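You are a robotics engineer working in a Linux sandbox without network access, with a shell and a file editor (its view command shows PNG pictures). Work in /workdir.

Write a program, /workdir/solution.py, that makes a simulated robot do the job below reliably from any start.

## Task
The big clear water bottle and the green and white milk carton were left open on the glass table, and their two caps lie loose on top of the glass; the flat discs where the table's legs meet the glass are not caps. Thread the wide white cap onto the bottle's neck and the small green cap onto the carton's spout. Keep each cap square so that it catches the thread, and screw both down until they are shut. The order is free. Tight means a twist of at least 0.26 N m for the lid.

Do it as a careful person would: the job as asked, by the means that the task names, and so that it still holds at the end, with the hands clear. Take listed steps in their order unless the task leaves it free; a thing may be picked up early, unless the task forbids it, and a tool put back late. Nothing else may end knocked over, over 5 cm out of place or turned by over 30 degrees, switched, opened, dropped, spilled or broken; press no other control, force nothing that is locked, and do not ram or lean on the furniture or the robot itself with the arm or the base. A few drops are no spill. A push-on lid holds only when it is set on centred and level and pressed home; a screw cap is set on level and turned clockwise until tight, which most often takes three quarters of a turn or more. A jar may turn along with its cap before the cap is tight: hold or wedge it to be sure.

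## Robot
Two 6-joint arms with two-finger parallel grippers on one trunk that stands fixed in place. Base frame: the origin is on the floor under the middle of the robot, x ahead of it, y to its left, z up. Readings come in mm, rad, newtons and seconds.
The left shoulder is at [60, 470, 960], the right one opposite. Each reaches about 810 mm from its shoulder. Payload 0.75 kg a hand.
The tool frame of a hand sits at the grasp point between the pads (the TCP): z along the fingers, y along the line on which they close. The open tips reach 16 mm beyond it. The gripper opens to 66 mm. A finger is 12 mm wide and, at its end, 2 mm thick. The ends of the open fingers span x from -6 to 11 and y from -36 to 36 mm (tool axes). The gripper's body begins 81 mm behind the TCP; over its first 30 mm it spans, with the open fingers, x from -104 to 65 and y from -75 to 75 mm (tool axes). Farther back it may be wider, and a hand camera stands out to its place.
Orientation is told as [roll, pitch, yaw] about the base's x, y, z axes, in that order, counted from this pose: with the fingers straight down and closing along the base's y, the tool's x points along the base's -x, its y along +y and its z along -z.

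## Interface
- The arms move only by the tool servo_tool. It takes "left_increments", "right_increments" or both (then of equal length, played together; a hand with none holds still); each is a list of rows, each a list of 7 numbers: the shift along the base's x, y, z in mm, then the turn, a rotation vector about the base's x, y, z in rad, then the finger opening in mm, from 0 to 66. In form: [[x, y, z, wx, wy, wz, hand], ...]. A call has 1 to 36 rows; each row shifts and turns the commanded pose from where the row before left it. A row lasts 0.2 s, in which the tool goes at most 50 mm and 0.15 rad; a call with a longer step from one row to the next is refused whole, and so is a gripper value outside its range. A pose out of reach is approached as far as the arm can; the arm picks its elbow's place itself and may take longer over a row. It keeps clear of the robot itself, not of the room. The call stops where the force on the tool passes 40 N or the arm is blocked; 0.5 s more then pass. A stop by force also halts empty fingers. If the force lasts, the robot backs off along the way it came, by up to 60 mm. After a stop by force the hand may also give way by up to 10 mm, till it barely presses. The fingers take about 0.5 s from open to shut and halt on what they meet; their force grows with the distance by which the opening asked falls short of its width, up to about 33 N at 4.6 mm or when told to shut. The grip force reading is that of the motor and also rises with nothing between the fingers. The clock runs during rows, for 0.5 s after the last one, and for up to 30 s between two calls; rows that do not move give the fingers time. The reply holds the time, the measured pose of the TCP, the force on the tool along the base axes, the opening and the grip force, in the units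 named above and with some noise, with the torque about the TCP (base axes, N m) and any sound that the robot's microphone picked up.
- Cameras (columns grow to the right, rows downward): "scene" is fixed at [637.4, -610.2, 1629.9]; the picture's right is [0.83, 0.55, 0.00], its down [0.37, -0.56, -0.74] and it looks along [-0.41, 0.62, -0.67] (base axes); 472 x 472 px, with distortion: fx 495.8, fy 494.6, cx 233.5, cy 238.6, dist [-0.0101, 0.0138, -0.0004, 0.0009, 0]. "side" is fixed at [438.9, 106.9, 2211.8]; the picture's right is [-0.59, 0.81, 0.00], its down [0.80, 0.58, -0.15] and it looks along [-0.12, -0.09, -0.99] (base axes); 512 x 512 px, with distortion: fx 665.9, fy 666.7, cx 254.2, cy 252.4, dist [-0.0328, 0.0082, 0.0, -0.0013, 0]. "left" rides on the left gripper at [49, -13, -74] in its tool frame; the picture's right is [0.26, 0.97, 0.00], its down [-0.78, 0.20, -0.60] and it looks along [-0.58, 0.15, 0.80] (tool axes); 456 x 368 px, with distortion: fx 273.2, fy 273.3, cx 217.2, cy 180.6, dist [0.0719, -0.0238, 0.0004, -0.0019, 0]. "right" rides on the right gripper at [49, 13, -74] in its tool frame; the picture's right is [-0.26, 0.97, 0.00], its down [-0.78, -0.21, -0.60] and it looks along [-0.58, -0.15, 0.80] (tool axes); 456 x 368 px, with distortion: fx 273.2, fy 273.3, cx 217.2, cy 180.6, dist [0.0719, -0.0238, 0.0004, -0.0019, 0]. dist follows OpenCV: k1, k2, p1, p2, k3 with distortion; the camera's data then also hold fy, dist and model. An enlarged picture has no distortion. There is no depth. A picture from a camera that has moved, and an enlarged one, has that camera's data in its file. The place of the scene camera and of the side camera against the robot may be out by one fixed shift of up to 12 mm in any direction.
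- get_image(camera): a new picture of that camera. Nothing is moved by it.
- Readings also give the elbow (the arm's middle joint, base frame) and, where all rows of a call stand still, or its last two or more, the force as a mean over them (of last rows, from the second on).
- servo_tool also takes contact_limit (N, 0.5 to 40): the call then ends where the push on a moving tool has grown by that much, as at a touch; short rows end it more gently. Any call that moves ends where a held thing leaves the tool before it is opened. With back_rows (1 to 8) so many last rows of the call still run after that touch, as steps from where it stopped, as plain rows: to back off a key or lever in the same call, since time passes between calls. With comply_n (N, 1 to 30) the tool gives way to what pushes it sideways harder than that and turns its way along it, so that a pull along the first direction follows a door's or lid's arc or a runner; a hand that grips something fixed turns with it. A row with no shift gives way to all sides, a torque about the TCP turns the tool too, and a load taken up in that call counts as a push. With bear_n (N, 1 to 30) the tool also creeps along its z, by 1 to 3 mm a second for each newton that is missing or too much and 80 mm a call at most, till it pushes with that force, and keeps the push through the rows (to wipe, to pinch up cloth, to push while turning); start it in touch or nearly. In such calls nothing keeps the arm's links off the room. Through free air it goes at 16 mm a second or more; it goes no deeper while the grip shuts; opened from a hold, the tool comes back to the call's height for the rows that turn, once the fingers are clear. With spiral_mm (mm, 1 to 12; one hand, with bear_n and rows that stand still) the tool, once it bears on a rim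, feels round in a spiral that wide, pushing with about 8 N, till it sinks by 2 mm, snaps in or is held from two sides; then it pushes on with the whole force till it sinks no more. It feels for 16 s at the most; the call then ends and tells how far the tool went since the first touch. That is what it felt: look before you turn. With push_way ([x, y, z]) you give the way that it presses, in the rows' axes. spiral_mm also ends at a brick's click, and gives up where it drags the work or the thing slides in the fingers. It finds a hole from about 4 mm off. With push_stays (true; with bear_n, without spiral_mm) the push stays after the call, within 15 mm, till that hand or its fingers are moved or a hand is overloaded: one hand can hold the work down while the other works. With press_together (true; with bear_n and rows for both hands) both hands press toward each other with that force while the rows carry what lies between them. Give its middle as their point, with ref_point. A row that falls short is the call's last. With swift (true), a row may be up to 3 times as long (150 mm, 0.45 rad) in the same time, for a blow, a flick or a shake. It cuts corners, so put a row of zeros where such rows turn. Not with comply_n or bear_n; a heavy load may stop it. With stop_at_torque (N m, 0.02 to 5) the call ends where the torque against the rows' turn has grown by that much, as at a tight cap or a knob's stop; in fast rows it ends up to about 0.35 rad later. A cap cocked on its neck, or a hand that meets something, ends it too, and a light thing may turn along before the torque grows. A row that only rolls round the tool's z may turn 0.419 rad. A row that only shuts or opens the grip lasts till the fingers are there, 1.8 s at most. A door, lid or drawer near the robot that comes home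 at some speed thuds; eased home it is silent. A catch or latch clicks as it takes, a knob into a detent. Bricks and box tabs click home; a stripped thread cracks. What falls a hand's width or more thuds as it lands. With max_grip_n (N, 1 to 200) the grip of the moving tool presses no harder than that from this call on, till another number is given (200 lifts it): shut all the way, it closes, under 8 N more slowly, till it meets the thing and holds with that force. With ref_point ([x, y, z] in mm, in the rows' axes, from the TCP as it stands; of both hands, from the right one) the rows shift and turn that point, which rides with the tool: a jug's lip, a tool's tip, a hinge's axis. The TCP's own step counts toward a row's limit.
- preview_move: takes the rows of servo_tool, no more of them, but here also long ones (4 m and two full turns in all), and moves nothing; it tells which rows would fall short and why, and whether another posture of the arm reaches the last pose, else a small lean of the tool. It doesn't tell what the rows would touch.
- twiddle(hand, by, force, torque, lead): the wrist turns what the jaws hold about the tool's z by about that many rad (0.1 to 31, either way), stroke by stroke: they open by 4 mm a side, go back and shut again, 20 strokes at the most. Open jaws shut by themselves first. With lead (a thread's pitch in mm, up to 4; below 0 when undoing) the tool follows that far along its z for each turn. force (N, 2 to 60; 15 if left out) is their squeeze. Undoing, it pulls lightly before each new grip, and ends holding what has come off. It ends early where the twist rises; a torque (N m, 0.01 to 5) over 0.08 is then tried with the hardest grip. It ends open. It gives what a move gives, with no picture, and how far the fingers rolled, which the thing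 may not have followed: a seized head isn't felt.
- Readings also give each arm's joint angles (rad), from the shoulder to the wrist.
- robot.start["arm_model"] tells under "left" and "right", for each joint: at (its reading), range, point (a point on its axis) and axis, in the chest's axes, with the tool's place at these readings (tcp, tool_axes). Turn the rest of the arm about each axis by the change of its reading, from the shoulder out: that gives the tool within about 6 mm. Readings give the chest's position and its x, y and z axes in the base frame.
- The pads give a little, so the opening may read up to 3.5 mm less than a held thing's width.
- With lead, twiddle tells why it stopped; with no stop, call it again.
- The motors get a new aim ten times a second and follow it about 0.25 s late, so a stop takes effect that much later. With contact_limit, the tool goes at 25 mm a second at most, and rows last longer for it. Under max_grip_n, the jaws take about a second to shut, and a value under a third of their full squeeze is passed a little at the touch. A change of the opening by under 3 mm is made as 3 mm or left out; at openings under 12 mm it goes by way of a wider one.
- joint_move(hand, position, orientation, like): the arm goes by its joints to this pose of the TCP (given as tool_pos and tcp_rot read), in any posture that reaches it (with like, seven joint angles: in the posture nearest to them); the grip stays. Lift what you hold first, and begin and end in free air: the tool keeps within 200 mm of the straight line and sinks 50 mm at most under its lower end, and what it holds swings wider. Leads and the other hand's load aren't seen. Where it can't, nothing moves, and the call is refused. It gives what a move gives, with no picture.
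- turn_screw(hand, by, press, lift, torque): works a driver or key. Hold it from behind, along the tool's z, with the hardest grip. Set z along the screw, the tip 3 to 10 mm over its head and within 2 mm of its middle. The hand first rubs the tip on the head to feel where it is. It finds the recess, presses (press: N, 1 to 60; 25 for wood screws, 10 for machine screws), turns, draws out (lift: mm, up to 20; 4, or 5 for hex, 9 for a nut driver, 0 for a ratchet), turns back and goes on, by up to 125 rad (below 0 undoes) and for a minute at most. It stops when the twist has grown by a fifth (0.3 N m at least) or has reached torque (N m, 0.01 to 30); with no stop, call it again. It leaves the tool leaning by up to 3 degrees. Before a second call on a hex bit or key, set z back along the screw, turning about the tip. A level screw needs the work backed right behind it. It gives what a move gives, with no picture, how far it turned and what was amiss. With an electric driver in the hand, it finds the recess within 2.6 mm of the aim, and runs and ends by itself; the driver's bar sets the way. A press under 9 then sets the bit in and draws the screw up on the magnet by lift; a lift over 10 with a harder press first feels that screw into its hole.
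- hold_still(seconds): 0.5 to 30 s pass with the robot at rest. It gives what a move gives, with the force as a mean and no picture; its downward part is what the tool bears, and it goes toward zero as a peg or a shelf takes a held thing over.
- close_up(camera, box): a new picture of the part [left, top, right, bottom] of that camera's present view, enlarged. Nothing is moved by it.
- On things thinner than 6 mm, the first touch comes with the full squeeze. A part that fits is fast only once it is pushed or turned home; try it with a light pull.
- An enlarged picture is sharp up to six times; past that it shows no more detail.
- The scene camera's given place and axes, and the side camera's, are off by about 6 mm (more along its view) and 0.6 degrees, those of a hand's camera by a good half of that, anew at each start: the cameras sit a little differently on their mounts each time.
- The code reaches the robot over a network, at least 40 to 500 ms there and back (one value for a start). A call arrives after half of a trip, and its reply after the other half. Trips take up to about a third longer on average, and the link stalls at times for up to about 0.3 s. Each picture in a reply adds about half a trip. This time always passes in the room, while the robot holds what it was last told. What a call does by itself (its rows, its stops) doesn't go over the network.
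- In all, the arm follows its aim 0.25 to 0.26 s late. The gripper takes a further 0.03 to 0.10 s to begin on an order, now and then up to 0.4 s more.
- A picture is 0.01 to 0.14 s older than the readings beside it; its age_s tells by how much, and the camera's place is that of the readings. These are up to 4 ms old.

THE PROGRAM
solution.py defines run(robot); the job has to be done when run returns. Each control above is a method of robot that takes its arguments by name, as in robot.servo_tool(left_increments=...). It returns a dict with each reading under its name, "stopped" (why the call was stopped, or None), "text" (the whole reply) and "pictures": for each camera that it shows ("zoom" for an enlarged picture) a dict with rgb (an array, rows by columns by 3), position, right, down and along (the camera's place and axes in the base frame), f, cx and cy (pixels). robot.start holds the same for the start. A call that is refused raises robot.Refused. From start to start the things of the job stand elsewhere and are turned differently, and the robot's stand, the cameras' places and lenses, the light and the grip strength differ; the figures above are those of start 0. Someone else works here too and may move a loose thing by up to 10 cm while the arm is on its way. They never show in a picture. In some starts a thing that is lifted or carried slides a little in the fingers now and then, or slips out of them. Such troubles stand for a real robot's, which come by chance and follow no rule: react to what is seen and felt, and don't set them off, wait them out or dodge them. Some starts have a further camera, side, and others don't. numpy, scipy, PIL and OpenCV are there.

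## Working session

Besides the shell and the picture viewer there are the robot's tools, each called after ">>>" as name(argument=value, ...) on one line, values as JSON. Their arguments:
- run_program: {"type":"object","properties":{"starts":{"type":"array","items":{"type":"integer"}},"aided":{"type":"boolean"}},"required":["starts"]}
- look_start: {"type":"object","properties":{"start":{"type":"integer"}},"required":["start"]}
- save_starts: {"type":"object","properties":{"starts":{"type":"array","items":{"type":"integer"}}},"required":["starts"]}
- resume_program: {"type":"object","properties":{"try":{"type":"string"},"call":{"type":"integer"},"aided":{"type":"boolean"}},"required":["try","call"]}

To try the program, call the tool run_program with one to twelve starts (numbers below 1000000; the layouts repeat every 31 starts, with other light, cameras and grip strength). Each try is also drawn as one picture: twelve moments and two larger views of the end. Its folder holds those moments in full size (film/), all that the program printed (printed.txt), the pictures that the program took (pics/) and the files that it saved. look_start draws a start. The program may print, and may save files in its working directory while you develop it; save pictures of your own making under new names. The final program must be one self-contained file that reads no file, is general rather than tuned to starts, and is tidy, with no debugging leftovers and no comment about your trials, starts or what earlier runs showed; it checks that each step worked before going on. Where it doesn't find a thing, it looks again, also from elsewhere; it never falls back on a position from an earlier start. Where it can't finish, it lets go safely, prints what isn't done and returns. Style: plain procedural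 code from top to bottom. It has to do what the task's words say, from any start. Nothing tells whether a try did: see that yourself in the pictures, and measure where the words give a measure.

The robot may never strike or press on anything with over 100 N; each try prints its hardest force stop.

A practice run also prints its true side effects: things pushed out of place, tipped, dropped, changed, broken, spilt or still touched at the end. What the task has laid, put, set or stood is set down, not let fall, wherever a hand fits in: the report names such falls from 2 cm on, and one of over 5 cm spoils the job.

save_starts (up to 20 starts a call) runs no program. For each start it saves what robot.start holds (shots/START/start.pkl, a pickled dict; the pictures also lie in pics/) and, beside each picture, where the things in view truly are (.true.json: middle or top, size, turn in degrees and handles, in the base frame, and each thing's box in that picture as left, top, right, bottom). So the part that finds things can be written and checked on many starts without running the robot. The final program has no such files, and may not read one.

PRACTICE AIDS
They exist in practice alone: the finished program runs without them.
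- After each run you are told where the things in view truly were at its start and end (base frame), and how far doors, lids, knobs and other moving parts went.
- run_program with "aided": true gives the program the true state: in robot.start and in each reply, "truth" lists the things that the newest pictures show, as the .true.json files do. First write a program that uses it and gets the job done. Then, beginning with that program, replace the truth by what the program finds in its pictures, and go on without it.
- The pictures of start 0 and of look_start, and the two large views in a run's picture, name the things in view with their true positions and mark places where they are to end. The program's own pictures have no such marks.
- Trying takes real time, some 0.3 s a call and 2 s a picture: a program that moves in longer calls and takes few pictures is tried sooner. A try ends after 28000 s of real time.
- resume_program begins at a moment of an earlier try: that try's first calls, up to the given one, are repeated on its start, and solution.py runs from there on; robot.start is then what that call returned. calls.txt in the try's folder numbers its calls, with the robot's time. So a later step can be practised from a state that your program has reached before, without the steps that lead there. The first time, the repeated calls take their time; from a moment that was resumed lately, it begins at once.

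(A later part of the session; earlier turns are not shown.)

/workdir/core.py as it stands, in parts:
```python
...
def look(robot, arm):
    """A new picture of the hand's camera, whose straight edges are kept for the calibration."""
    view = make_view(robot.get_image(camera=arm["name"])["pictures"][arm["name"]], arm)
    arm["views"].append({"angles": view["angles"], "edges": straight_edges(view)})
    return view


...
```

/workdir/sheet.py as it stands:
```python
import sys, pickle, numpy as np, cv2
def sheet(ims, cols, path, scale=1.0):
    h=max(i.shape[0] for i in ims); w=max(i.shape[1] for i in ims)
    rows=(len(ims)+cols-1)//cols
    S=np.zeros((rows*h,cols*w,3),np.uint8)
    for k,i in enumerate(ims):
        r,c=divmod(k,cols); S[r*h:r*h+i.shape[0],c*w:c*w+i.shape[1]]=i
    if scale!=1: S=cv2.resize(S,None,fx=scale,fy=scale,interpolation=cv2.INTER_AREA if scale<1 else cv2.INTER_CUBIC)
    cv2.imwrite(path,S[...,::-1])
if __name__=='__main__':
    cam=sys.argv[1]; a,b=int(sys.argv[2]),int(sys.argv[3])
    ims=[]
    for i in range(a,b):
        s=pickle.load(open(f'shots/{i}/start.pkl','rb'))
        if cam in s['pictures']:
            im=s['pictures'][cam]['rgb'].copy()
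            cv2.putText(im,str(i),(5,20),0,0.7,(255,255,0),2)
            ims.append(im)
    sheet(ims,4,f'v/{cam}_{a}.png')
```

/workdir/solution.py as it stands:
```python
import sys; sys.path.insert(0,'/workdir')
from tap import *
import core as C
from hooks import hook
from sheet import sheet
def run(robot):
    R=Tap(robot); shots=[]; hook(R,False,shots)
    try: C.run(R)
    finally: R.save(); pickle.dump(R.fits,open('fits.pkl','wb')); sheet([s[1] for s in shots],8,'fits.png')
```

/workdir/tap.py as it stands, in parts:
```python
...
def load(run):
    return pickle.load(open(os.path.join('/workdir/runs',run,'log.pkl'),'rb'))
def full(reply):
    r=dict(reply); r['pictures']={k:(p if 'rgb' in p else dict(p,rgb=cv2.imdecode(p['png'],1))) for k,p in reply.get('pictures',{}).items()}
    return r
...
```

```bash
cd /workdir && cp core68.py solution.py; grep -v -E "measure|plan |neck|found|  move" runs/069_start25937/dbg.txt | cut -c1-200 | head -230
```

```text
[43|71] held [0.2 0.3 5.3] [-0.01  0.01 -1.  ] scale 0.999 fit [-0.   0.1 -0.1] [-0.   0.3] m0.94 26.2 21.4
[45|73] held [0.2 0.3 5.3] [-0.01  0.01 -1.  ] scale 0.999 fit [-0.  0. -0.] [-0.5  0.6] m0.96 26.2 21.2
[45|73] FETCH_CAP  [415.8 202.5 982.2] tw 0.00 rel 0 turned 0 along 0 gc[292, 98, 775] y-90 t1 carton[407, 207, 866] y43 t0
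[47|77] held [ 0.   0.3 13.6] [-0.01  0.01 -1.  ] scale 0.999 fit [-0.1  0.  -0.1] [-0.7  1.1] m0.87 26.2 21.0
[54|88] SEATED rel 0 turned 0 along 0 gc[410, 203, 984] y-51 t1 carton[409, 205, 867] y43 t1
[56|90]   step 27/27 press 6 [417.4 199.1 989.4] [-7.  6.  7.] e1.13 tw -0.05 strain 0 rel 27 turned 26 along 1 gc[410, 203, 984] y-78 t1 carton[408, 205, 867] y43 t1
[58|92]   step 27/27 press 6 [417.6 199.4 988.8] [-5.  3.  8.] e1.12 tw -0.06 strain 0 rel 54 turned 53 along 1 gc[409, 203, 984] y-106 t1 carton[409, 205, 867] y42 t1
[60|95]   step 26/26 press 6 [417.7 199.1 988.5] [-1.  3. 10.] e1.12 tw -0.02 strain 0 rel 77 turned 75 along 5 gc[409, 203, 984] y-132 t1 carton[409, 205, 867] y39 t1
[60|95] TURN_CAP  [417.7 199.1 989.7] tw 0.00 rel 77 turned 75 along 5 gc[409, 203, 984] y-132 t1 carton[409, 205, 867] y39 t1
[63|97] HANGS_ON True [417.7 199.1 988.5] tw 0.00 rel 76 turned 75 along 5 gc[409, 200, 1001] y-132 t0 carton[409, 200, 884] y38 t0
[65|100] SET_DOWN  [416.8 195.7 988.7] tw 0.00 rel 77 turned 75 along 5 gc[408, 200, 984] y-132 t1 carton[406, 202, 867] y39 t2
[65|100] plan_strokes [ 127. -203.    0.]
[67|103] LET_GO  [416.8 195.7 988.7] tw 0.00 rel 77 turned 75 along 5 gc[404, 205, 983] y-132 t0 carton[404, 205, 866] y39 t0
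[76|115] REGRIP  [412.1 200.  987.5] tw 0.00 rel 77 turned 75 along 5 gc[404, 205, 983] y-132 t0 carton[404, 205, 867] y39 t0
[78|118]   step 33/33 press 6 [412.2 199.9 987.1] [-4.  4.  5.] e1.18 tw 0.00 strain 0 rel 110 turned 108 along 5 gc[404, 205, 983] y-165 t0 carton[404, 205, 867] y39 t0
[80|121]   step 33/33 press 6 [412.4 199.5 986.9] [-5.  5.  9.] e1.17 tw -0.02 strain 0 rel 142 turned 141 along 5 gc[404, 205, 982] y162 t0 carton[404, 205, 867] y38 t0
[82|123]   step 33/33 press 6 [413.4 199.9 986.6] [-8.  6.  2.] e1.18 tw -0.02 strain 0 rel 175 turned 173 along 6 gc[405, 205, 982] y129 t0 carton[405, 205, 867] y38 t0
[84|126]   step 33/33 press 6 [413.4 199.6 986.1] [ 4. -4. 18.] e1.17 tw -0.01 strain 0 rel 208 turned 206 along 6 gc[405, 204, 982] y96 t0 carton[405, 205, 867] y38 t0
[86|129]   step 33/33 press 6 [414.7 199.9 985.8] [-8.  6.  0.] e1.17 tw -0.04 strain 0 rel 241 turned 239 along 6 gc[407, 204, 982] y63 t1 carton[405, 205, 867] y38 t1
[86|129] TURN_CAP  [414.7 199.9 987.5] tw 0.00 rel 241 turned 239 along 6 gc[407, 204, 982] y63 t1 carton[405, 205, 867] y38 t1
[86|129] plan_strokes [ 128. -202.    0.]
[89|133] LET_GO  [414.7 199.9 987.5] tw 0.00 rel 241 turned 239 along 6 gc[404, 205, 981] y63 t0 carton[404, 205, 866] y38 t0
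[97|143] REGRIP  [412.  200.4 987.8] tw 0.00 rel 241 turned 239 along 6 gc[404, 205, 981] y63 t0 carton[404, 205, 866] y38 t0
[98|144]   step 0/0 press 11 [412.2 200.7 987.8] [ 3. -1. 23.] e1.19 tw -0.11 strain 0 rel 241 turned 239 along 6 gc[404, 205, 981] y63 t0 carton[404, 205, 866] y38 t0
[99|145]   step -0/0 press 22 [412.4 200.6 987.9] [-8.  8. 21.] e1.19 tw -0.06 strain 0 rel 241 turned 239 along 6 gc[404, 205, 981] y63 t0 carton[404, 205, 866] y38 t0
[101|147]   step 16/16 press 22 [413.  200.3 987.8] [-5.  5. 23.] e1.18 tw 0.09 strain 0 rel 255 turned 255 along 6 gc[405, 205, 981] y48 t0 carton[404, 205, 867] y37 t0
[103|148]   step 6/7 press 22 [413.5 200.6 987.3] [-6.  6. 22.] e1.18 tw 0.18 strain 0 rel 259 turned 260 along 7 gc[405, 205, 981] y43 t0 carton[405, 205, 866] y36 t0
[105|149]   step 7/7 press 22 [413.3 200.7 985.6] [-11.  12.  16.] e1.18 tw 0.18 strain 0 rel 261 turned 265 along 9 gc[405, 205, 981] y40 t0 carton[405, 205, 866] y35 t0
[107|150]   step 7/7 press 22 [413.3 199.7 984.4] [ 2.  2. 27.] e1.18 tw 0.13 strain 0 rel 260 turned 270 along 11 gc[405, 204, 981] y38 t0 carton[405, 204, 866] y32 t0
[109|152]   step 7/7 press 22 [413.6 199.7 981.8] [-11.  10.  18.] e1.18 tw 0.01 strain 0 rel 260 turned 276 along 11 gc[405, 204, 981] y38 t0 carton[405, 204, 866] y32 t0
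[109|152] WRING  [413.6 199.7 987.8] tw 0.18 rel 260 turned 276 along 11 gc[405, 204, 981] y38 t0 carton[405, 204, 866] y32 t0
[109|152] plan_strokes [ 128. -202.    0.]
[112|156] LET_GO  [413.6 199.7 987.8] tw 0.18 rel 260 turned 276 along 11 gc[405, 204, 981] y38 t0 carton[405, 204, 866] y32 t0
[119|165] REGRIP  [413.6 199.2 987.2] tw 0.18 rel 260 turned 276 along 11 gc[405, 204, 981] y38 t0 carton[405, 204, 867] y32 t0
[120|166]   step -0/0 press 11 [414.  199.2 987.4] [-3.  3. 20.] e1.17 tw -0.12 strain 0 rel 260 turned 276 along 11 gc[405, 204, 981] y38 t0 carton[405, 204, 866] y32 t0
[121|168]   step -0/0 press 22 [414.1 199.3 987.5] [-7.  5. 23.] e1.17 tw -0.07 strain 0 rel 260 turned 276 along 11 gc[405, 204, 981] y38 t0 carton[405, 204, 866] y32 t0
[123|169]   step 6/7 press 22 [414.4 199.4 986.3] [-5.  4. 21.] e1.17 tw 0.18 strain 0 rel 262 turned 281 along 12 gc[406, 204, 981] y35 t0 carton[406, 204, 866] y31 t0
[125|170]   step 7/7 press 22 [414.7 199.1 982.2] [-4.  6. 23.] e1.17 tw 0.09 strain 0 rel 262 turned 288 along 12 gc[406, 204, 981] y35 t0 carton[406, 204, 867] y31 t0
[125|170] WRING  [414.7 199.1 987.2] tw 0.18 rel 262 turned 288 along 12 gc[406, 204, 981] y35 t0 carton[406, 204, 867] y31 t0
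[125|170] plan_strokes [ 128. -202.    0.]
[128|175] LET_GO  [414.7 199.1 987.2] tw 0.18 rel 261 turned 288 along 12 gc[406, 203, 981] y35 t0 carton[406, 203, 866] y30 t0
[138|187] REGRIP  [414.1 198.7 987.8] tw 0.18 rel 261 turned 288 along 12 gc[406, 203, 981] y35 t0 carton[406, 203, 867] y30 t0
[139|188]   step -0/0 press 11 [414.7 198.1 988.2] [-12.  10.  14.] e1.17 tw -0.12 strain 0 rel 261 turned 288 along 12 gc[407, 203, 981] y35 t0 carton[407, 203, 867] y30 t0
[140|189]   step -0/0 press 22 [414.8 198.  988.2] [-1.  0. 28.] e1.16 tw -0.10 strain 0 rel 261 turned 288 along 12 gc[407, 202, 981] y35 t0 carton[407, 203, 867] y30 t0
[142|190]   step 6/7 press 22 [416.  198.3 987.9] [-11.   9.  15.] e1.16 tw 0.21 strain 6 rel 263 turned 289 along 17 gc[408, 203, 981] y29 t0 carton[408, 203, 866] y26 t0
[144|191]   step 6/7 press 22 [416.1 198.4 986. ] [-8.  8. 22.] e1.16 tw 0.16 strain 6 rel 263 turned 295 along 18 gc[408, 203, 981] y28 t0 carton[408, 203, 866] y25 t0
[146|193]   step 7/7 press 22 [415.1 196.7 985.3] [-9.  9. 17.] e1.16 tw 0.13 strain 6 rel 264 turned 297 along 23 gc[407, 201, 981] y23 t0 carton[408, 201, 866] y21 t0
[148|194]   step 8/7 press 22 [415.1 196.5 978.5] [ 1.  2. 18.] e1.16 tw -0.07 strain 6 rel 263 turned 305 along 22 gc[408, 201, 980] y24 t0 carton[408, 201, 865] y21 t0
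[148|194] WRING  [415.1 196.5 987.8] tw 0.21 rel 263 turned 305 along 22 gc[408, 201, 980] y24 t0 carton[408, 201, 865] y21 t0
[148|194] plan_strokes [ 127. -203.    0.]
[151|198] LET_GO  [415.1 196.5 987.8] tw 0.21 rel 263 turned 305 along 22 gc[408, 201, 981] y24 t0 carton[408, 201, 866] y21 t0
[158|207] REGRIP  [415.6 195.9 986.8] tw 0.21 rel 263 turned 305 along 22 gc[408, 200, 981] y24 t0 carton[408, 200, 867] y21 t0
[159|208]   step 0/0 press 11 [415.7 195.9 986.9] [-10.   8.  10.] e1.16 tw -0.12 strain 6 rel 263 turned 305 along 22 gc[408, 200, 981] y24 t0 carton[407, 201, 867] y21 t0
[160|209]   step -0/0 press 21 [416.1 195.6 985.1] [ 5. -3. 33.] e1.17 tw -0.14 strain 6 rel 263 turned 305 along 22 gc[408, 200, 981] y24 t0 carton[408, 200, 867] y21 t0
[162|210]   step 6/7 press 21 [416.  195.8 983.8] [-3.  4. 20.] e1.16 tw 0.20 strain 6 rel 264 turned 310 along 23 gc[408, 200, 981] y22 t0 carton[408, 200, 866] y20 t0
[164|212]   step 6/7 press 21 [415.7 195.5 983.2] [-12.  11.  19.] e1.16 tw 0.18 strain 6 rel 266 turned 315 along 24 gc[408, 200, 981] y19 t0 carton[408, 200, 866] y19 t0
[164|212] WRING  [415.7 195.5 986.8] tw 0.21 rel 266 turned 315 along 24 gc[408, 200, 981] y19 t0 carton[408, 200, 866] y19 t0
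[164|212] plan_strokes [ 127. -203.    0.]
[167|217] LET_GO  [415.7 195.5 986.8] tw 0.21 rel 267 turned 315 along 24 gc[407, 199, 981] y18 t0 carton[407, 199, 866] y19 t0
[180|231] settle False 8 [ 0.17 -0.49 -0.81] [-0.05 -0.01  0.05]
[181|232] REGRIP  [415.2 194.  987.4] tw 0.21 rel 267 turned 315 along 24 gc[407, 198, 981] y18 t0 carton[407, 198, 867] y19 t0
[182|233]   step -0/0 press 11 [415.9 193.4 987.5] [-6.  4. 17.] e1.15 tw -0.10 strain 6 rel 267 turned 315 along 24 gc[407, 198, 981] y18 t0 carton[407, 198, 867] y19 t0
[183|234]   step 0/0 press 22 [415.9 193.6 987.6] [-10.   9.  22.] e1.15 tw -0.06 strain 6 rel 267 turned 315 along 24 gc[407, 198, 981] y18 t0 carton[407, 198, 866] y19 t0
[185|236]   step 6/7 press 22 [415.9 193.5 985.8] [-4.  3. 21.] e1.15 tw 0.07 strain 6 rel 267 turned 321 along 25 gc[407, 198, 981] y18 t0 carton[407, 198, 867] y19 t0
[187|237]   step 7/7 press 22 [415.9 193.5 984.1] [-9. 10. 20.] e1.15 tw 0.21 strain 13 rel 266 turned 326 along 26 gc[407, 198, 981] y17 t0 carton[407, 198, 866] y17 t0
[189|238]   step 6/7 press 22 [415.5 192.5 983.4] [-4.  5. 22.] e1.15 tw 0.21 strain 19 rel 269 turned 330 along 28 gc[407, 197, 981] y12 t0 carton[407, 197, 866] y15 t0
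[189|238] WRING  [415.5 192.5 987.4] tw 0.21 rel 269 turned 330 along 28 gc[407, 197, 981] y12 t0 carton[407, 197, 866] y15 t0
[189|238] plan_strokes [ 127. -203.    0.]
[192|243] LET_GO  [415.5 192.5 987.4] tw 0.21 rel 269 turned 330 along 28 gc[407, 197, 981] y12 t0 carton[407, 197, 866] y15 t0
[202|254] REGRIP  [415.6 192.1 986.5] tw 0.21 rel 269 turned 330 along 28 gc[408, 197, 981] y12 t0 carton[408, 197, 867] y15 t0
[203|256]   step -0/0 press 11 [416.8 191.9 986.6] [ 7. -6. 16.] e1.16 tw -0.05 strain 19 rel 269 turned 330 along 28 gc[409, 196, 981] y12 t0 carton[409, 196, 867] y15 t0
[204|257]   step -0/0 press 22 [417.3 191.4 986.6] [ 0.  3. 28.] e1.16 tw -0.10 strain 19 rel 269 turned 330 along 28 gc[409, 196, 981] y12 t0 carton[409, 196, 866] y15 t0
[206|258]   step 6/7 press 22 [417.6 191.2 984.2] [-9.  7. 20.] e1.15 tw 0.15 strain 19 rel 270 turned 337 along 28 gc[410, 196, 981] y11 t0 carton[409, 196, 866] y15 t0
[208|259]   step 7/7 press 22 [417.5 191.  982.3] [-4.  5. 21.] e1.15 tw 0.05 strain 19 rel 270 turned 342 along 29 gc[410, 195, 981] y11 t0 carton[410, 196, 866] y15 t0
[208|259] WRING  [417.5 191.  986.5] tw 0.21 rel 270 turned 342 along 29 gc[410, 195, 981] y11 t0 carton[410, 196, 866] y15 t0
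[208|259] plan_strokes [ 127. -203.    0.]
[211|264] LET_GO  [417.5 191.  986.5] tw 0.21 rel 269 turned 342 along 29 gc[409, 196, 981] y12 t0 carton[409, 196, 866] y15 t0
[224|278] settle False 8 [-0.01 -0.19 -0.31] [ 0.24  0.04 -0.23]
[225|279] REGRIP  [417.8 190.9 986.6] tw 0.21 rel 269 turned 342 along 29 gc[410, 196, 981] y12 t0 carton[410, 196, 867] y15 t0
[226|280]   step 0/0 press 11 [417.8 191.1 986.7] [ 5. -4. 19.] e1.13 tw -0.03 strain 19 rel 269 turned 342 along 29 gc[409, 196, 981] y12 t0 carton[409, 196, 866] y15 t0
[227|282]   step -0/0 press 22 [417.9 191.2 986.8] [-6.  6. 25.] e1.13 tw -0.10 strain 19 rel 269 turned 342 along 29 gc[409, 196, 981] y12 t0 carton[409, 196, 866] y15 t0
[229|283]   step 6/7 press 22 [419.7 191.2 985.8] [-9.  7. 19.] e1.12 tw 0.18 strain 19 rel 269 turned 346 along 32 gc[411, 196, 981] y8 t0 carton[411, 196, 866] y11 t0
[231|284]   step 6/7 press 22 [419.8 191.  983.7] [-8.  9. 20.] e1.12 tw 0.10 strain 19 rel 269 turned 351 along 33 gc[411, 196, 981] y8 t0 carton[411, 196, 867] y11 t0
[233|285]   step 7/7 press 22 [419.8 190.4 980.4] [-9.  9. 18.] e1.12 tw 0.01 strain 19 rel 269 turned 358 along 33 gc[411, 195, 981] y8 t0 carton[411, 196, 867] y11 t0
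[233|285] WRING  [419.8 190.4 986.6] tw 0.21 rel 269 turned 358 along 33 gc[411, 195, 981] y8 t0 carton[411, 196, 867] y11 t0
[233|285] plan_strokes [ 127. -203.    0.]
[236|290] LET_GO  [419.8 190.4 986.6] tw 0.21 rel 270 turned 358 along 33 gc[411, 195, 981] y7 t0 carton[411, 195, 866] y11 t0
[247|303] REGRIP  [419.1 190.2 987.4] tw 0.21 rel 270 turned 358 along 33 gc[411, 195, 981] y7 t0 carton[411, 195, 867] y11 t0
[248|304]   step -0/0 press 11 [419.4 190.7 987.4] [-6.  5. 15.] e1.13 tw -0.08 strain 19 rel 269 turned 358 along 33 gc[411, 195, 981] y7 t0 carton[411, 195, 866] y10 t0
[249|305]   step -0/0 press 22 [419.6 190.7 987.5] [-3.  2. 26.] e1.12 tw -0.16 strain 19 rel 269 turned 358 along 33 gc[411, 195, 981] y8 t0 carton[411, 195, 866] y11 t0
[251|306]   step 6/7 press 22 [419.7 190.4 984. ] [-14.  11.  15.] e1.12 tw 0.17 strain 19 rel 270 turned 364 along 33 gc[411, 195, 981] y7 t0 carton[411, 195, 866] y11 t0
[253|307]   step 8/7 press 22 [419.5 190.3 977.4] [-2.  2. 22.] e1.12 tw 0.00 strain 19 rel 269 turned 371 along 34 gc[411, 195, 980] y7 t0 carton[411, 195, 865] y10 t0
[253|307] WRING  [419.5 190.3 987.4] tw 0.21 rel 269 turned 371 along 34 gc[411, 195, 980] y7 t0 carton[411, 195, 865] y10 t0
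[253|307] Attempt 1 at the green cap on the carton failed: the cap does not get tight
[254|309] SET_DOWN  [419.5 189.7 978.1] tw 0.21 rel 269 turned 371 along 34 gc[411, 194, 980] y7 t0 carton[411, 195, 866] y10 t0
[256|312] LET_GO  [419.5 189.7 978.1] tw 0.21 rel 269 turned 371 along 34 gc[411, 195, 981] y7 t0 carton[411, 195, 866] y10 t0
[270|345] plan_strokes [ 127. -203.    0.]
[281|363] REGRIP  [419.5 190.6 986.5] tw 0.21 rel 269 turned 371 along 34 gc[411, 195, 981] y7 t0 carton[411, 195, 866] y10 t0
[282|364]   step -0/0 press 11 [419.6 190.6 986.8] [-6.  4. 17.] e1.14 tw -0.04 strain 19 rel 269 turned 371 along 34 gc[411, 195, 981] y7 t0 carton[411, 195, 866] y10 t0
[283|365]   step 0/0 press 21 [419.7 190.6 986.8] [-9.  8. 20.] e1.14 tw -0.09 strain 19 rel 269 turned 371 along 34 gc[411, 195, 981] y7 t0 carton[411, 195, 866] y10 t0
[285|366]   step 6/7 press 21 [419.9 190.9 985.2] [-1.  2. 24.] e1.14 tw 0.22 strain 25 rel 269 turned 377 along 34 gc[411, 195, 981] y6 t0 carton[411, 195, 866] y9 t0
[287|368]   step 7/7 press 21 [419.9 190.4 983.1] [-3.  4. 23.] e1.14 tw 0.16 strain 25 rel 269 turned 384 along 34 gc[411, 195, 981] y6 t0 carton[411, 195, 866] y9 t0
[289|369]   step 6/7 press 21 [420.5 190.  981.5] [-4.  5. 21.] e1.14 tw 0.05 strain 25 rel 270 turned 388 along 36 gc[412, 194, 981] y4 t0 carton[412, 194, 866] y8 t0
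[289|369] WRING  [420.5 190.  986.5] tw 0.22 rel 270 turned 388 along 36 gc[412, 194, 981] y4 t0 carton[412, 194, 866] y8 t0
[289|369] plan_strokes [ 127. -203.    0.]
[292|374] LET_GO  [420.5 190.  986.5] tw 0.22 rel 269 turned 388 along 36 gc[412, 194, 981] y5 t0 carton[412, 194, 866] y8 t0
[301|384] REGRIP  [420.  189.9 987.6] tw 0.22 rel 269 turned 388 along 36 gc[412, 195, 981] y5 t0 carton[412, 195, 867] y8 t0
[302|386]   step -0/0 press 11 [420.  190.4 987.9] [-3.  3. 19.] e1.13 tw -0.10 strain 25 rel 269 turned 388 along 36 gc[412, 195, 981] y5 t0 carton[412, 195, 866] y8 t0
[303|387]   step -0/0 press 22 [420.  190.4 987.9] [-2.  4. 24.] e1.14 tw -0.09 strain 25 rel 269 turned 388 along 36 gc[412, 194, 981] y5 t0 carton[412, 194, 866] y8 t0
< truncated lines 111-122 >
...867] y4 t0
[324|410]   step -19/-20 press 2 [421.  187.4 984. ] [ 3. -1. 12.] e1.12 tw -0.30 strain 31 rel 270 turned 402 along 21 gc[413, 192, 981] y18 t0 carton[413, 192, 866] y22 t0
[326|412]   step -22/-21 press 2 [423.1 189.8 984.1] [-5.  4. -1.] e1.12 tw -0.19 strain 31 rel 271 turned 402 along 0 gc[415, 194, 981] y39 t0 carton[415, 194, 866] y44 t0
[326|412] TURN_CAP  [423.1 189.8 986.8] tw 0.28 rel 271 turned 402 along 0 gc[415, 194, 981] y39 t0 carton[415, 194, 866] y44 t0
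[328|415] LET_GO  [423.1 189.8 986.8] tw 0.28 rel 271 turned 402 along 0 gc[415, 194, 981] y39 t0 carton[415, 194, 866] y44 t0
[330|415] LEAVE_AS_FOUND  [423.1 189.8 986.7] tw 0.28 rel 271 turned 402 along 0 gc[415, 194, 981] y39 t0 carton[415, 194, 866] y44 t0
[368|475] held [-7.   0.  -6.2] [-0.64 -0.   -0.77] scale 1.001 fit [ 0. -0.  0.] [-0.2  1.2] m0.92 44.5 20.5
[370|476] held [-7.   0.  -6.2] [-0.64 -0.   -0.77] scale 1.001 fit [ 0.  -0.1  0. ] [-0.8  1.3] m0.84 44.5 21.0
[370|476] FETCH_CAP  [ 429.8    1.  1011.1] tw 0.00 rel 0 turned 0 along 0 wc[313, -130, 782] y-90 t0 bottle[430, 0, 894] y-90 t0
[372|480] held [-4.3  0.  -6.2] [-0.64 -0.   -0.77] scale 1.001 fit [-0. -0.  0.] [1.1 2. ] m0.68 43.9 19.0
[381|494] SEATED rel 0 turned 0 along 0 wc[432, 3, 1031] y-107 t1 bottle[431, 1, 895] y-90 t1
[382|497]   step 33/32 press 6 [ 429.5    3.  1045.4] [-12. -19.  -3.] e1.00 tw -0.02 strain 0 rel 32 turned 33 along 0 wc[430, 2, 1031] y-140 t1 bottle[430, 0, 894] y-91 t1
[383|500]   step 32/32 press 6 [ 428.2    6.7 1044.6] [-10. -18.   0.] e0.72 tw -0.02 strain 0 rel 57 turned 65 along 0 wc[429, 5, 1030] y-172 t0 bottle[429, 5, 894] y-98 t0
[383|500] TURN_CAP  [ 428.2    6.7 1045.6] tw 0.00 rel 57 turned 65 along 0 wc[429, 5, 1030] y-172 t0 bottle[429, 5, 894] y-98 t0
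[383|500] plan_strokes [82. -3. 45.]
[386|505] LET_GO  [ 428.2    6.7 1045.6] tw 0.00 rel 57 turned 65 along 0 wc[429, 5, 1030] y-172 t0 bottle[429, 5, 894] y-98 t0
[395|518] REGRIP  [ 428.4    4.  1044.8] tw 0.00 rel 57 turned 65 along 0 wc[429, 5, 1030] y-172 t0 bottle[429, 5, 894] y-98 t0
[396|521]   step 28/28 press 6 [ 427.     4.4 1044.5] [15. 16. 12.] e1.17 tw 0.00 strain 0 rel 85 turned 93 along 0 wc[429, 5, 1030] y160 t0 bottle[429, 5, 894] y-98 t0
[397|523]   step 28/28 press 6 [ 426.4    5.7 1044.4] [ -7. -14.   1.] e1.06 tw -0.04 strain 0 rel 113 turned 121 along 0 wc[429, 5, 1029] y132 t0 bottle[429, 5, 894] y-98 t0
[398|526]   step 28/29 press 6 [ 426.2    6.6 1043.9] [-10. -19.   2.] e0.66 tw 0.00 strain 0 rel 142 turned 149 along 0 wc[429, 5, 1029] y103 t0 bottle[429, 5, 894] y-98 t0
[398|526] TURN_CAP  [ 426.2    6.6 1044.8] tw 0.00 rel 142 turned 149 along 0 wc[429, 5, 1029] y103 t0 bottle[429, 5, 894] y-98 t0
[398|526] plan_strokes [82. -3. 45.]
[401|530] LET_GO  [ 426.2    6.6 1044.8] tw 0.00 rel 142 turned 149 along 0 wc[429, 5, 1029] y103 t0 bottle[429, 5, 894] y-98 t0
[413|548] REGRIP  [ 428.8    5.5 1043.7] tw 0.00 rel 142 turned 149 along 0 wc[429, 5, 1029] y103 t0 bottle[429, 5, 894] y-98 t0
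[414|550]   step 29/28 press 6 [ 427.8    6.1 1043.6] [10. 11.  1.] e1.15 tw -0.04 strain 0 rel 168 turned 178 along 0 wc[429, 6, 1029] y75 t0 bottle[429, 6, 894] y-100 t0
[415|553]   step 28/28 press 6 [ 428.5    6.8 1043.6] [ -9. -18.   4.] e1.04 tw -0.02 strain 0 rel 195 turned 206 along 0 wc[430, 6, 1028] y47 t0 bottle[429, 5, 894] y-101 t0
[416|555]   step 28/28 press 6 [ 427.8    7.3 1042.9] [-10. -25.  -0.] e0.63 tw -0.07 strain 0 rel 223 turned 235 along 0 wc[429, 5, 1028] y19 t0 bottle[429, 5, 894] y-101 t0
[416|555] TURN_CAP  [ 427.8    7.3 1043.7] tw 0.00 rel 223 turned 235 along 0 wc[429, 5, 1028] y19 t0 bottle[429, 5, 894] y-101 t0
[416|555] plan_strokes [82. -3. 45.]
[419|560] LET_GO  [ 427.8    7.3 1043.7] tw 0.00 rel 223 turned 235 along 0 wc[429, 5, 1028] y19 t0 bottle[429, 5, 894] y-101 t0
[432|576] settle False 8 [-1.3   2.53  0.69] [ 0.28 -0.09  1.03]
[434|579] REGRIP  [ 428.5    6.6 1042.8] tw 0.00 rel 223 turned 235 along 0 wc[429, 5, 1028] y19 t0 bottle[429, 5, 894] y-101 t0
[435|581]   step 0/0 press 11 [ 428.8    6.5 1042.7] [ 4.  3. 14.] e1.14 tw -0.17 strain 0 rel 224 turned 235 along 0 wc[429, 5, 1028] y18 t0 bottle[429, 5, 894] y-101 t0
[436|582]   step 1/0 press 22 [ 429.1    6.8 1041.6] [-13. -20.  19.] e1.14 tw -0.14 strain 0 rel 224 turned 235 along 0 wc[429, 5, 1028] y18 t0 bottle[429, 5, 894] y-101 t0
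[437|585]   step 20/20 press 22 [ 428.8    6.6 1039.4] [ -6. -13.  17.] e1.13 tw 0.05 strain 0 rel 244 turned 255 along 0 wc[429, 5, 1028] y-2 t0 bottle[429, 5, 894] y-101 t0
[438|586]   step 7/7 press 22 [ 428.7    6.8 1037.9] [ -7. -18.  18.] e1.09 tw 0.12 strain 0 rel 250 turned 262 along 0 wc[429, 5, 1028] y-8 t0 bottle[429, 5, 894] y-101 t0
[438|586] WRING  [ 428.7    6.8 1042.8] tw 0.12 rel 250 turned 262 along 0 wc[429, 5, 1028] y-8 t0 bottle[429, 5, 894] y-101 t0
[438|586] plan_strokes [82. -3. 45.]
[441|592] LET_GO  [ 428.7    6.8 1042.8] tw 0.12 rel 251 turned 262 along 0 wc[429, 5, 1028] y-9 t0 bottle[429, 5, 894] y-101 t0
[455|608] REGRIP  [ 425.8    3.2 1045.3] tw 0.12 rel 251 turned 262 along 0 wc[429, 5, 1028] y-9 t0 bottle[429, 5, 894] y-101 t0
[456|610]   step 0/0 press 11 [ 426.7    2.9 1045.1] [-2. -5. 17.] e1.16 tw -0.07 strain 0 rel 251 turned 262 along 0 wc[429, 5, 1028] y-9 t0 bottle[429, 5, 894] y-101 t0
[457|611]   step -0/0 press 22 [ 426.8    3.  1045.1] [ -8. -11.  24.] e1.15 tw -0.32 strain 0 rel 251 turned 262 along 0 wc[429, 5, 1028] y-9 t0 bottle[429, 5, 894] y-101 t0
[458|612]   step 7/7 press 22 [ 426.     2.6 1043.3] [12. 13. 21.] e1.17 tw 0.13 strain 0 rel 255 turned 269 along 0 wc[429, 4, 1028] y-14 t0 bottle[429, 4, 894] y-102 t0
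[459|614]   step 6/7 press 22 [ 425.8    3.2 1043.2] [ -6. -13.  18.] e1.17 tw 0.34 strain 0 rel 260 turned 275 along 0 wc[429, 4, 1028] y-20 t0 bottle[429, 4, 894] y-103 t0
[460|615]   step 7/7 press 22 [ 425.7    3.1 1040.3] [-10. -19.  16.] e1.15 tw 0.20 strain 0 rel 261 turned 282 along 0 wc[429, 4, 1028] y-21 t0 bottle[429, 4, 894] y-103 t0
[460|615] WRING  [ 425.7    3.1 1045.3] tw 0.34 rel 261 turned 282 along 0 wc[429, 4, 1028] y-21 t0 bottle[429, 4, 894] y-103 t0
[460|615] plan_strokes [82. -8. 45.]
[463|621] LET_GO  [ 425.7    3.1 1045.3] tw 0.34 rel 261 turned 282 along 0 wc[429, 4, 1028] y-21 t0 bottle[429, 4, 894] y-103 t0
[470|630] REGRIP  [ 428.8    5.5 1042.4] tw 0.34 rel 261 turned 282 along 0 wc[429, 4, 1028] y-21 t0 bottle[429, 4, 894] y-103 t0
[471|632]   step -0/0 press 11 [ 429.     5.9 1042.5] [-14. -16.  11.] e1.15 tw -0.43 strain 0 rel 261 turned 282 along 0 wc[429, 5, 1028] y-21 t0 bottle[429, 4, 894] y-103 t0
[472|633]   step 0/0 press 22 [ 429.1    5.9 1042.1] [ -6. -10.  26.] e1.15 tw -0.06 strain 0 rel 261 turned 282 along 0 wc[429, 4, 1028] y-21 t0 bottle[429, 4, 894] y-103 t0
[473|634]   step 6/7 press 22 [ 429.1    6.4 1039.1] [ 2.  1. 27.] e1.15 tw 0.37 strain 6 rel 263 turned 279 along 9 wc[429, 4, 1028] y-23 t0 bottle[429, 4, 894] y-103 t0
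[474|635]   step 7/7 press 22 [ 429.2    7.2 1038.6] [ -7. -14.  18.] e1.16 tw 0.44 strain 13 rel 267 turned 276 along 19 wc[429, 5, 1027] y-28 t0 bottle[429, 5, 894] y-104 t0
[474|635] WRING  [ 429.2    7.2 1042.4] tw 0.44 rel 267 turned 276 along 19 wc[429, 5, 1027] y-28 t0 bottle[429, 5, 894] y-104 t0
[474|635] plan_strokes [82. -3. 45.]
[477|641] LET_GO  [ 429.2    7.2 1042.4] tw 0.44 rel 267 turned 276 along 19 wc[429, 4, 1028] y-28 t0 bottle[429, 4, 894] y-104 t0
[492|657] REGRIP  [ 424.3    0.7 1043.4] tw 0.44 rel 267 turned 276 along 19 wc[429, 5, 1028] y-29 t0 bottle[429, 4, 894] y-105 t0
[493|659]   step 0/0 press 11 [ 425.3    0.4 1043.2] [ -7. -12.  13.] e1.19 tw -0.12 strain 13 rel 267 turned 276 along 14 wc[429, 4, 1028] y-29 t0 bottle[429, 4, 894] y-105 t0
[494|660]   step 0/0 press 22 [ 425.6    0.8 1039.6] [-2. -5. 28.] e1.20 tw -0.15 strain 13 rel 267 turned 276 along 14 wc[429, 4, 1027] y-29 t0 bottle[429, 4, 894] y-105 t0
[495|662]   step 7/7 press 22 [ 424.4   -0.9 1037.5] [10.  8. 19.] e1.21 tw 0.10 strain 13 rel 267 turned 283 along 14 wc[429, 2, 1028] y-32 t0 bottle[429, 2, 894] y-108 t0
[495|662] WRING  [ 424.4   -0.9 1043.4] tw 0.44 rel 267 turned 283 along 14 wc[429, 2, 1028] y-32 t0 bottle[429, 2, 894] y-108 t0
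[495|662] plan_strokes [87. -8. 45.]
[498|667] LET_GO  [ 424.4   -0.9 1043.4] tw 0.44 rel 267 turned 283 along 14 wc[429, 2, 1028] y-32 t0 bottle[429, 2, 894] y-108 t0
[509|680] REGRIP  [ 429.     3.3 1041.8] tw 0.44 rel 267 turned 283 along 14 wc[429, 2, 1028] y-32 t0 bottle[429, 2, 894] y-108 t0
[510|681]   step 0/0 press 11 [ 429.3    4.6 1041.5] [-6. -8. 20.] e1.17 tw -0.15 strain 13 rel 267 turned 283 along 9 wc[429, 3, 1028] y-32 t0 bottle[429, 3, 894] y-108 t0
[511|682]   step 0/0 press 22 [ 428.6    4.  1040. ] [-5. -5. 24.] e1.18 tw -0.15 strain 13 rel 267 turned 283 along 9 wc[429, 2, 1027] y-32 t0 bottle[429, 2, 894] y-108 t0
[512|684]   step 6/7 press 22 [ 428.8    3.8 1033.1] [10. 13. 17.] e1.18 tw 0.12 strain 13 rel 267 turned 290 along 9 wc[429, 2, 1028] y-32 t0 bottle[429, 2, 894] y-108 t0
[512|684] WRING  [ 428.8    3.8 1041.8] tw 0.44 rel 267 turned 290 along 9 wc[429, 2, 1028] y-32 t0 bottle[429, 2, 894] y-108 t0
[512|684] plan_strokes [82. -3. 45.]
[515|689] LET_GO  [ 428.8    3.8 1041.8] tw 0.44 rel 267 turned 290 along 9 wc[429, 2, 1028] y-33 t0 bottle[429, 2, 894] y-109 t0
[526|701] REGRIP  [ 428.3    3.  1042.4] tw 0.44 rel 267 turned 290 along 9 wc[429, 2, 1028] y-33 t0 bottle[429, 2, 894] y-109 t0
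[527|703]   step -0/0 press 11 [ 429.5    4.3 1042.4] [ 2.  1. 21.] e1.17 tw -0.07 strain 13 rel 267 turned 290 along 4 wc[430, 3, 1028] y-33 t0 bottle[429, 3, 894] y-109 t0
[528|704]   step -0/0 press 22 [ 428.9    3.1 1040.8] [-6. -7. 21.] e1.17 tw -0.26 strain 13 rel 267 turned 290 along 4 wc[429, 2, 1027] y-33 t0 bottle[429, 2, 894] y-109 t0
[529|705]   step 7/7 press 22 [ 428.4    1.2 1038.1] [12. 11. 23.] e1.18 tw 0.18 strain 13 rel 267 turned 296 along 4 wc[429, 0, 1027] y-35 t0 bottle[429, 0, 894] y-111 t0
[529|705] WRING  [ 428.4    1.2 1042.4] tw 0.44 rel 267 turned 296 along 4 wc[429, 0, 1027] y-35 t0 bottle[429, 0, 894] y-111 t0
[529|705] plan_strokes [82. -8. 45.]
[532|710] LET_GO  [ 428.4    1.2 1042.4] tw 0.44 rel 266 turned 296 along 4 wc[429, 0, 1028] y-35 t0 bottle[429, 0, 894] y-112 t0
[542|722] REGRIP  [ 429.8    1.6 1041.7] tw 0.44 rel 266 turned 296 along 4 wc[430, 0, 1028] y-35 t0 bottle[430, 0, 894] y-112 t0
[543|723]   step -0/0 press 11 [ 429.7    1.8 1041.5] [-11. -12.  11.] e1.16 tw -0.27 strain 13 rel 267 turned 296 along -1 wc[430, 0, 1028] y-35 t0 bottle[430, 0, 894] y-111 t0
[544|724]   step 0/0 press 22 [ 429.8    1.8 1040.9] [-8. -9. 24.] e1.16 tw -0.16 strain 13 rel 267 turned 296 along -1 wc[430, 0, 1027] y-35 t0 bottle[430, 0, 894] y-111 t0
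[545|726]   step 7/7 press 22 [ 429.4    1.5 1035.1] [ 5.  3. 12.] e1.18 tw 0.17 strain 13 rel 267 turned 303 along -1 wc[430, -1, 1028] y-36 t0 bottle[430, -1, 894] y-112 t0
[545|726] WRING  [ 429.4    1.5 1041.7] tw 0.44 rel 267 turned 303 along -1 wc[430, -1, 1028] y-36 t0 bottle[430, -1, 894] y-112 t0
[545|726] Attempt 1 at the white cap on the bottle failed: the cap does not get tight
[546|727] SET_DOWN  [ 429.5    1.2 1035.3] tw 0.44 rel 267 turned 303 along -1 wc[430, -1, 1028] y-36 t0 bottle[430, -1, 894] y-112 t0
[548|731] LET_GO  [ 429.5    1.2 1035.3] tw 0.44 rel 267 turned 303 along -1 wc[430, -1, 1028] y-36 t0 bottle[430, -1, 894] y-112 t0
[563|773] plan_strokes [87. -8. 45.]
[575|789] REGRIP  [ 428.4    0.3 1042.6] tw 0.44 rel 266 turned 303 along -1 wc[430, -1, 1028] y-36 t0 bottle[430, -1, 894] y-113 t0
[576|790]   step -0/0 press 11 [ 429.2    0.2 1042.4] [ -7. -10.  16.] e1.18 tw 0.03 strain 13 rel 266 turned 303 along -6 wc[430, -1, 1027] y-36 t0 bottle[430, -1, 894] y-113 t0
[577|792]   step 0/0 press 22 [ 429.6    0.6 1042. ] [ -6. -11.  24.] e1.18 tw -0.01 strain 13 rel 267 turned 303 along -6 wc[430, -1, 1028] y-37 t0 bottle[430, -1, 894] y-113 t0
[578|793]   step 7/7 press 22 [ 427.7   -0.4 1041. ] [13. 13. 22.] e1.20 tw 0.29 strain 13 rel 268 turned 310 along -6 wc[428, -1, 1027] y-42 t0 bottle[428, -1, 894] y-117 t0
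[579|794]   step 7/7 press 22 [ 427.6    2.2 1038.6] [-12. -18.  16.] e1.19 tw 0.15 strain 13 rel 267 turned 317 along -6 wc[428, 0, 1027] y-45 t0 bottle[428, 0, 894] y-121 t0
[579|794] WRING  [ 427.6    2.2 1042.6] tw 0.44 rel 267 turned 317 along -6 wc[428, 0, 1027] y-45 t0 bottle[428, 0, 894] y-121 t0
[579|794] plan_strokes [82. -8. 45.]
[582|800] LET_GO  [ 427.6    2.2 1042.6] tw 0.44 rel 267 turned 317 along -6 wc[428, 1, 1028] y-45 t0 bottle[428, 1, 894] y-121 t0
[591|811] REGRIP  [ 427.7    1.7 1042.1] tw 0.44 rel 267 turned 317 along -6 wc[428, 1, 1028] y-45 t0 bottle[428, 1, 894] y-121 t0
[592|812]   step -0/0 press 11 [ 428.1    2.  1042. ] [-4. -2. 20.] e1.17 tw -0.30 strain 13 rel 267 turned 317 along -11 wc[428, 1, 1028] y-45 t0 bottle[428, 1, 894] y-121 t0
[593|813]   step 0/0 press 22 [ 427.9    2.2 1041.7] [-4. -6. 28.] e1.17 tw -0.14 strain 13 rel 267 turned 317 along -11 wc[428, 1, 1027] y-45 t0 bottle[428, 1, 894] y-121 t0
[594|815]   step 7/7 press 22 [ 426.8    1.6 1040.3] [11. 11. 19.] e1.18 tw 0.30 strain 13 rel 267 turned 323 along -11 wc[427, -1, 1027] y-49 t0 bottle[427, -1, 894] y-125 t0
[595|816]   step 6/7 press 22 [ 426.7    3.1 1039. ] [-10. -16.  16.] e1.19 tw 0.42 strain 19 rel 268 turned 320 along -1 wc[427, 1, 1027] y-53 t0 bottle[427, 1, 894] y-128 t0
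[596|818]   step 6/7 press 22 [ 427.7    2.2 1038.7] [ -9. -16.  17.] e1.18 tw 0.50 strain 26 rel 270 turned 317 along 8 wc[427, 0, 1027] y-58 t0 bottle[427, 0, 894] y-131 t0
[597|819]   step 6/7 press 22 [ 428.     1.7 1038.4] [-10. -18.  19.] e1.15 tw 0.51 strain 32 rel 271 turned 314 along 18 wc[428, -1, 1027] y-64 t0 bottle[428, -1, 894] y-136 t0
[597|819] WRING  [ 428.     1.7 1042.1] tw 0.51 rel 271 turned 314 along 38 wc[428, -1, 1027] y-64 t0 bottle[428, -1, 894] y-136 t0
[597|819] plan_strokes [82. -8. 45.]
[598|820]   step 0/0 press 2 [ 428.2    1.  1038.4] [-10. -15.  -8.] e1.14 tw 0.01 strain 32 rel 270 turned 314 along 38 wc[428, -2, 1028] y-64 t0 bottle[428, -1, 894] y-137 t0
[599|822]   step -19/-19 press 2 [ 430.8   -1.6 1038.4] [10. 14.  4.] e1.20 tw -0.25 strain 32 rel 271 turned 314 along 19 wc[431, -4, 1027] y-46 t0 bottle[431, -4, 894] y-118 t0
[600|824]   step -19/-19 press 2 [ 429.3    0.6 1038. ] [-15. -13.   1.] e1.14 tw -0.63 strain 32 rel 270 turned 314 along 0 wc[430, -2, 1027] y-27 t0 bottle[430, -2, 894] y-100 t0
[600|824] TURN_CAP  [ 429.3    0.6 1042.1] tw 0.51 rel 270 turned 314 along 0 wc[430, -2, 1027] y-27 t0 bottle[430, -2, 894] y-100 t0
[602|828] LET_GO  [ 429.3    0.6 1042.1] tw 0.51 rel 270 turned 314 along 0 wc[430, -2, 1027] y-27 t0 bottle[430, -2, 894] y-100 t0
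[603|828] LEAVE_AS_FOUND  [ 429.8   -0.7 1041.9] tw 0.51 rel 270 turned 314 along 0 wc[430, -2, 1027] y-27 t0 bottle[430, -2, 894] y-100 t0
[604|833] Done: the green cap on the carton is shut, with a twist of 0.28 N m.
```

```bash
cd /workdir && python3 - <<'E'
import glob,re,numpy as np
g={}
for f in glob.glob('runs/*/dbg.txt'):
    v=[float(l.split()[-1]) for l in open(f) if '] held ' in l]
    if v: g[int(f.split('start')[1].split('/')[0])]=np.median(v)
print(len(g),np.sort(list(g.values())).round(1)); print(sorted(g.items(),key=lambda x:x[1])[:8])
from tap import *
log=load('069_start25937')
ims=[]
for n,(m,k,r) in enumerate(log):
    if m=='get_image':
        p=list(full(r)['pictures'].values())[0]; im=p['rgb'].copy()
        im=np.clip(255*(im/255.)**0.7,0,255).astype(np.uint8)
        y=[t['yaw'] for t in r.get('truth',[]) if 'bottle' in t['name']]
        cv2.putText(im,f"{n} {k['camera']} {y}",(3,20),0,0.6,(255,255,0),2); ims.append(im)
print(len(ims))
ims=ims[:3]+ims[-15:]
ims+= [np.zeros_like(ims[0])]*(-len(ims)%4)
cv2.imwrite('v/looks.png',np.vstack([np.hstack(ims[i:i+4]) for i in range(0,len(ims),4)])[...,::-1])
E
```

```text
31 [20.2 21.  22.  24.  26.  26.  26.8 26.9 27.2 28.  28.1 28.9 29.9 30.7
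 31.8 32.6 32.7 32.8 32.8 32.8 33.  33.  33.  33.  33.  33.  33.  33.1
 33.2 33.2 33.3]
[(29, np.float64(20.15)), (25937, np.float64(21.0)), (96, np.float64(21.95)), (63, np.float64(24.0)), (74, np.float64(25.95)), (10650, np.float64(26.0)), (69, np.float64(26.8)), (64, np.float64(26.9))]
31
```

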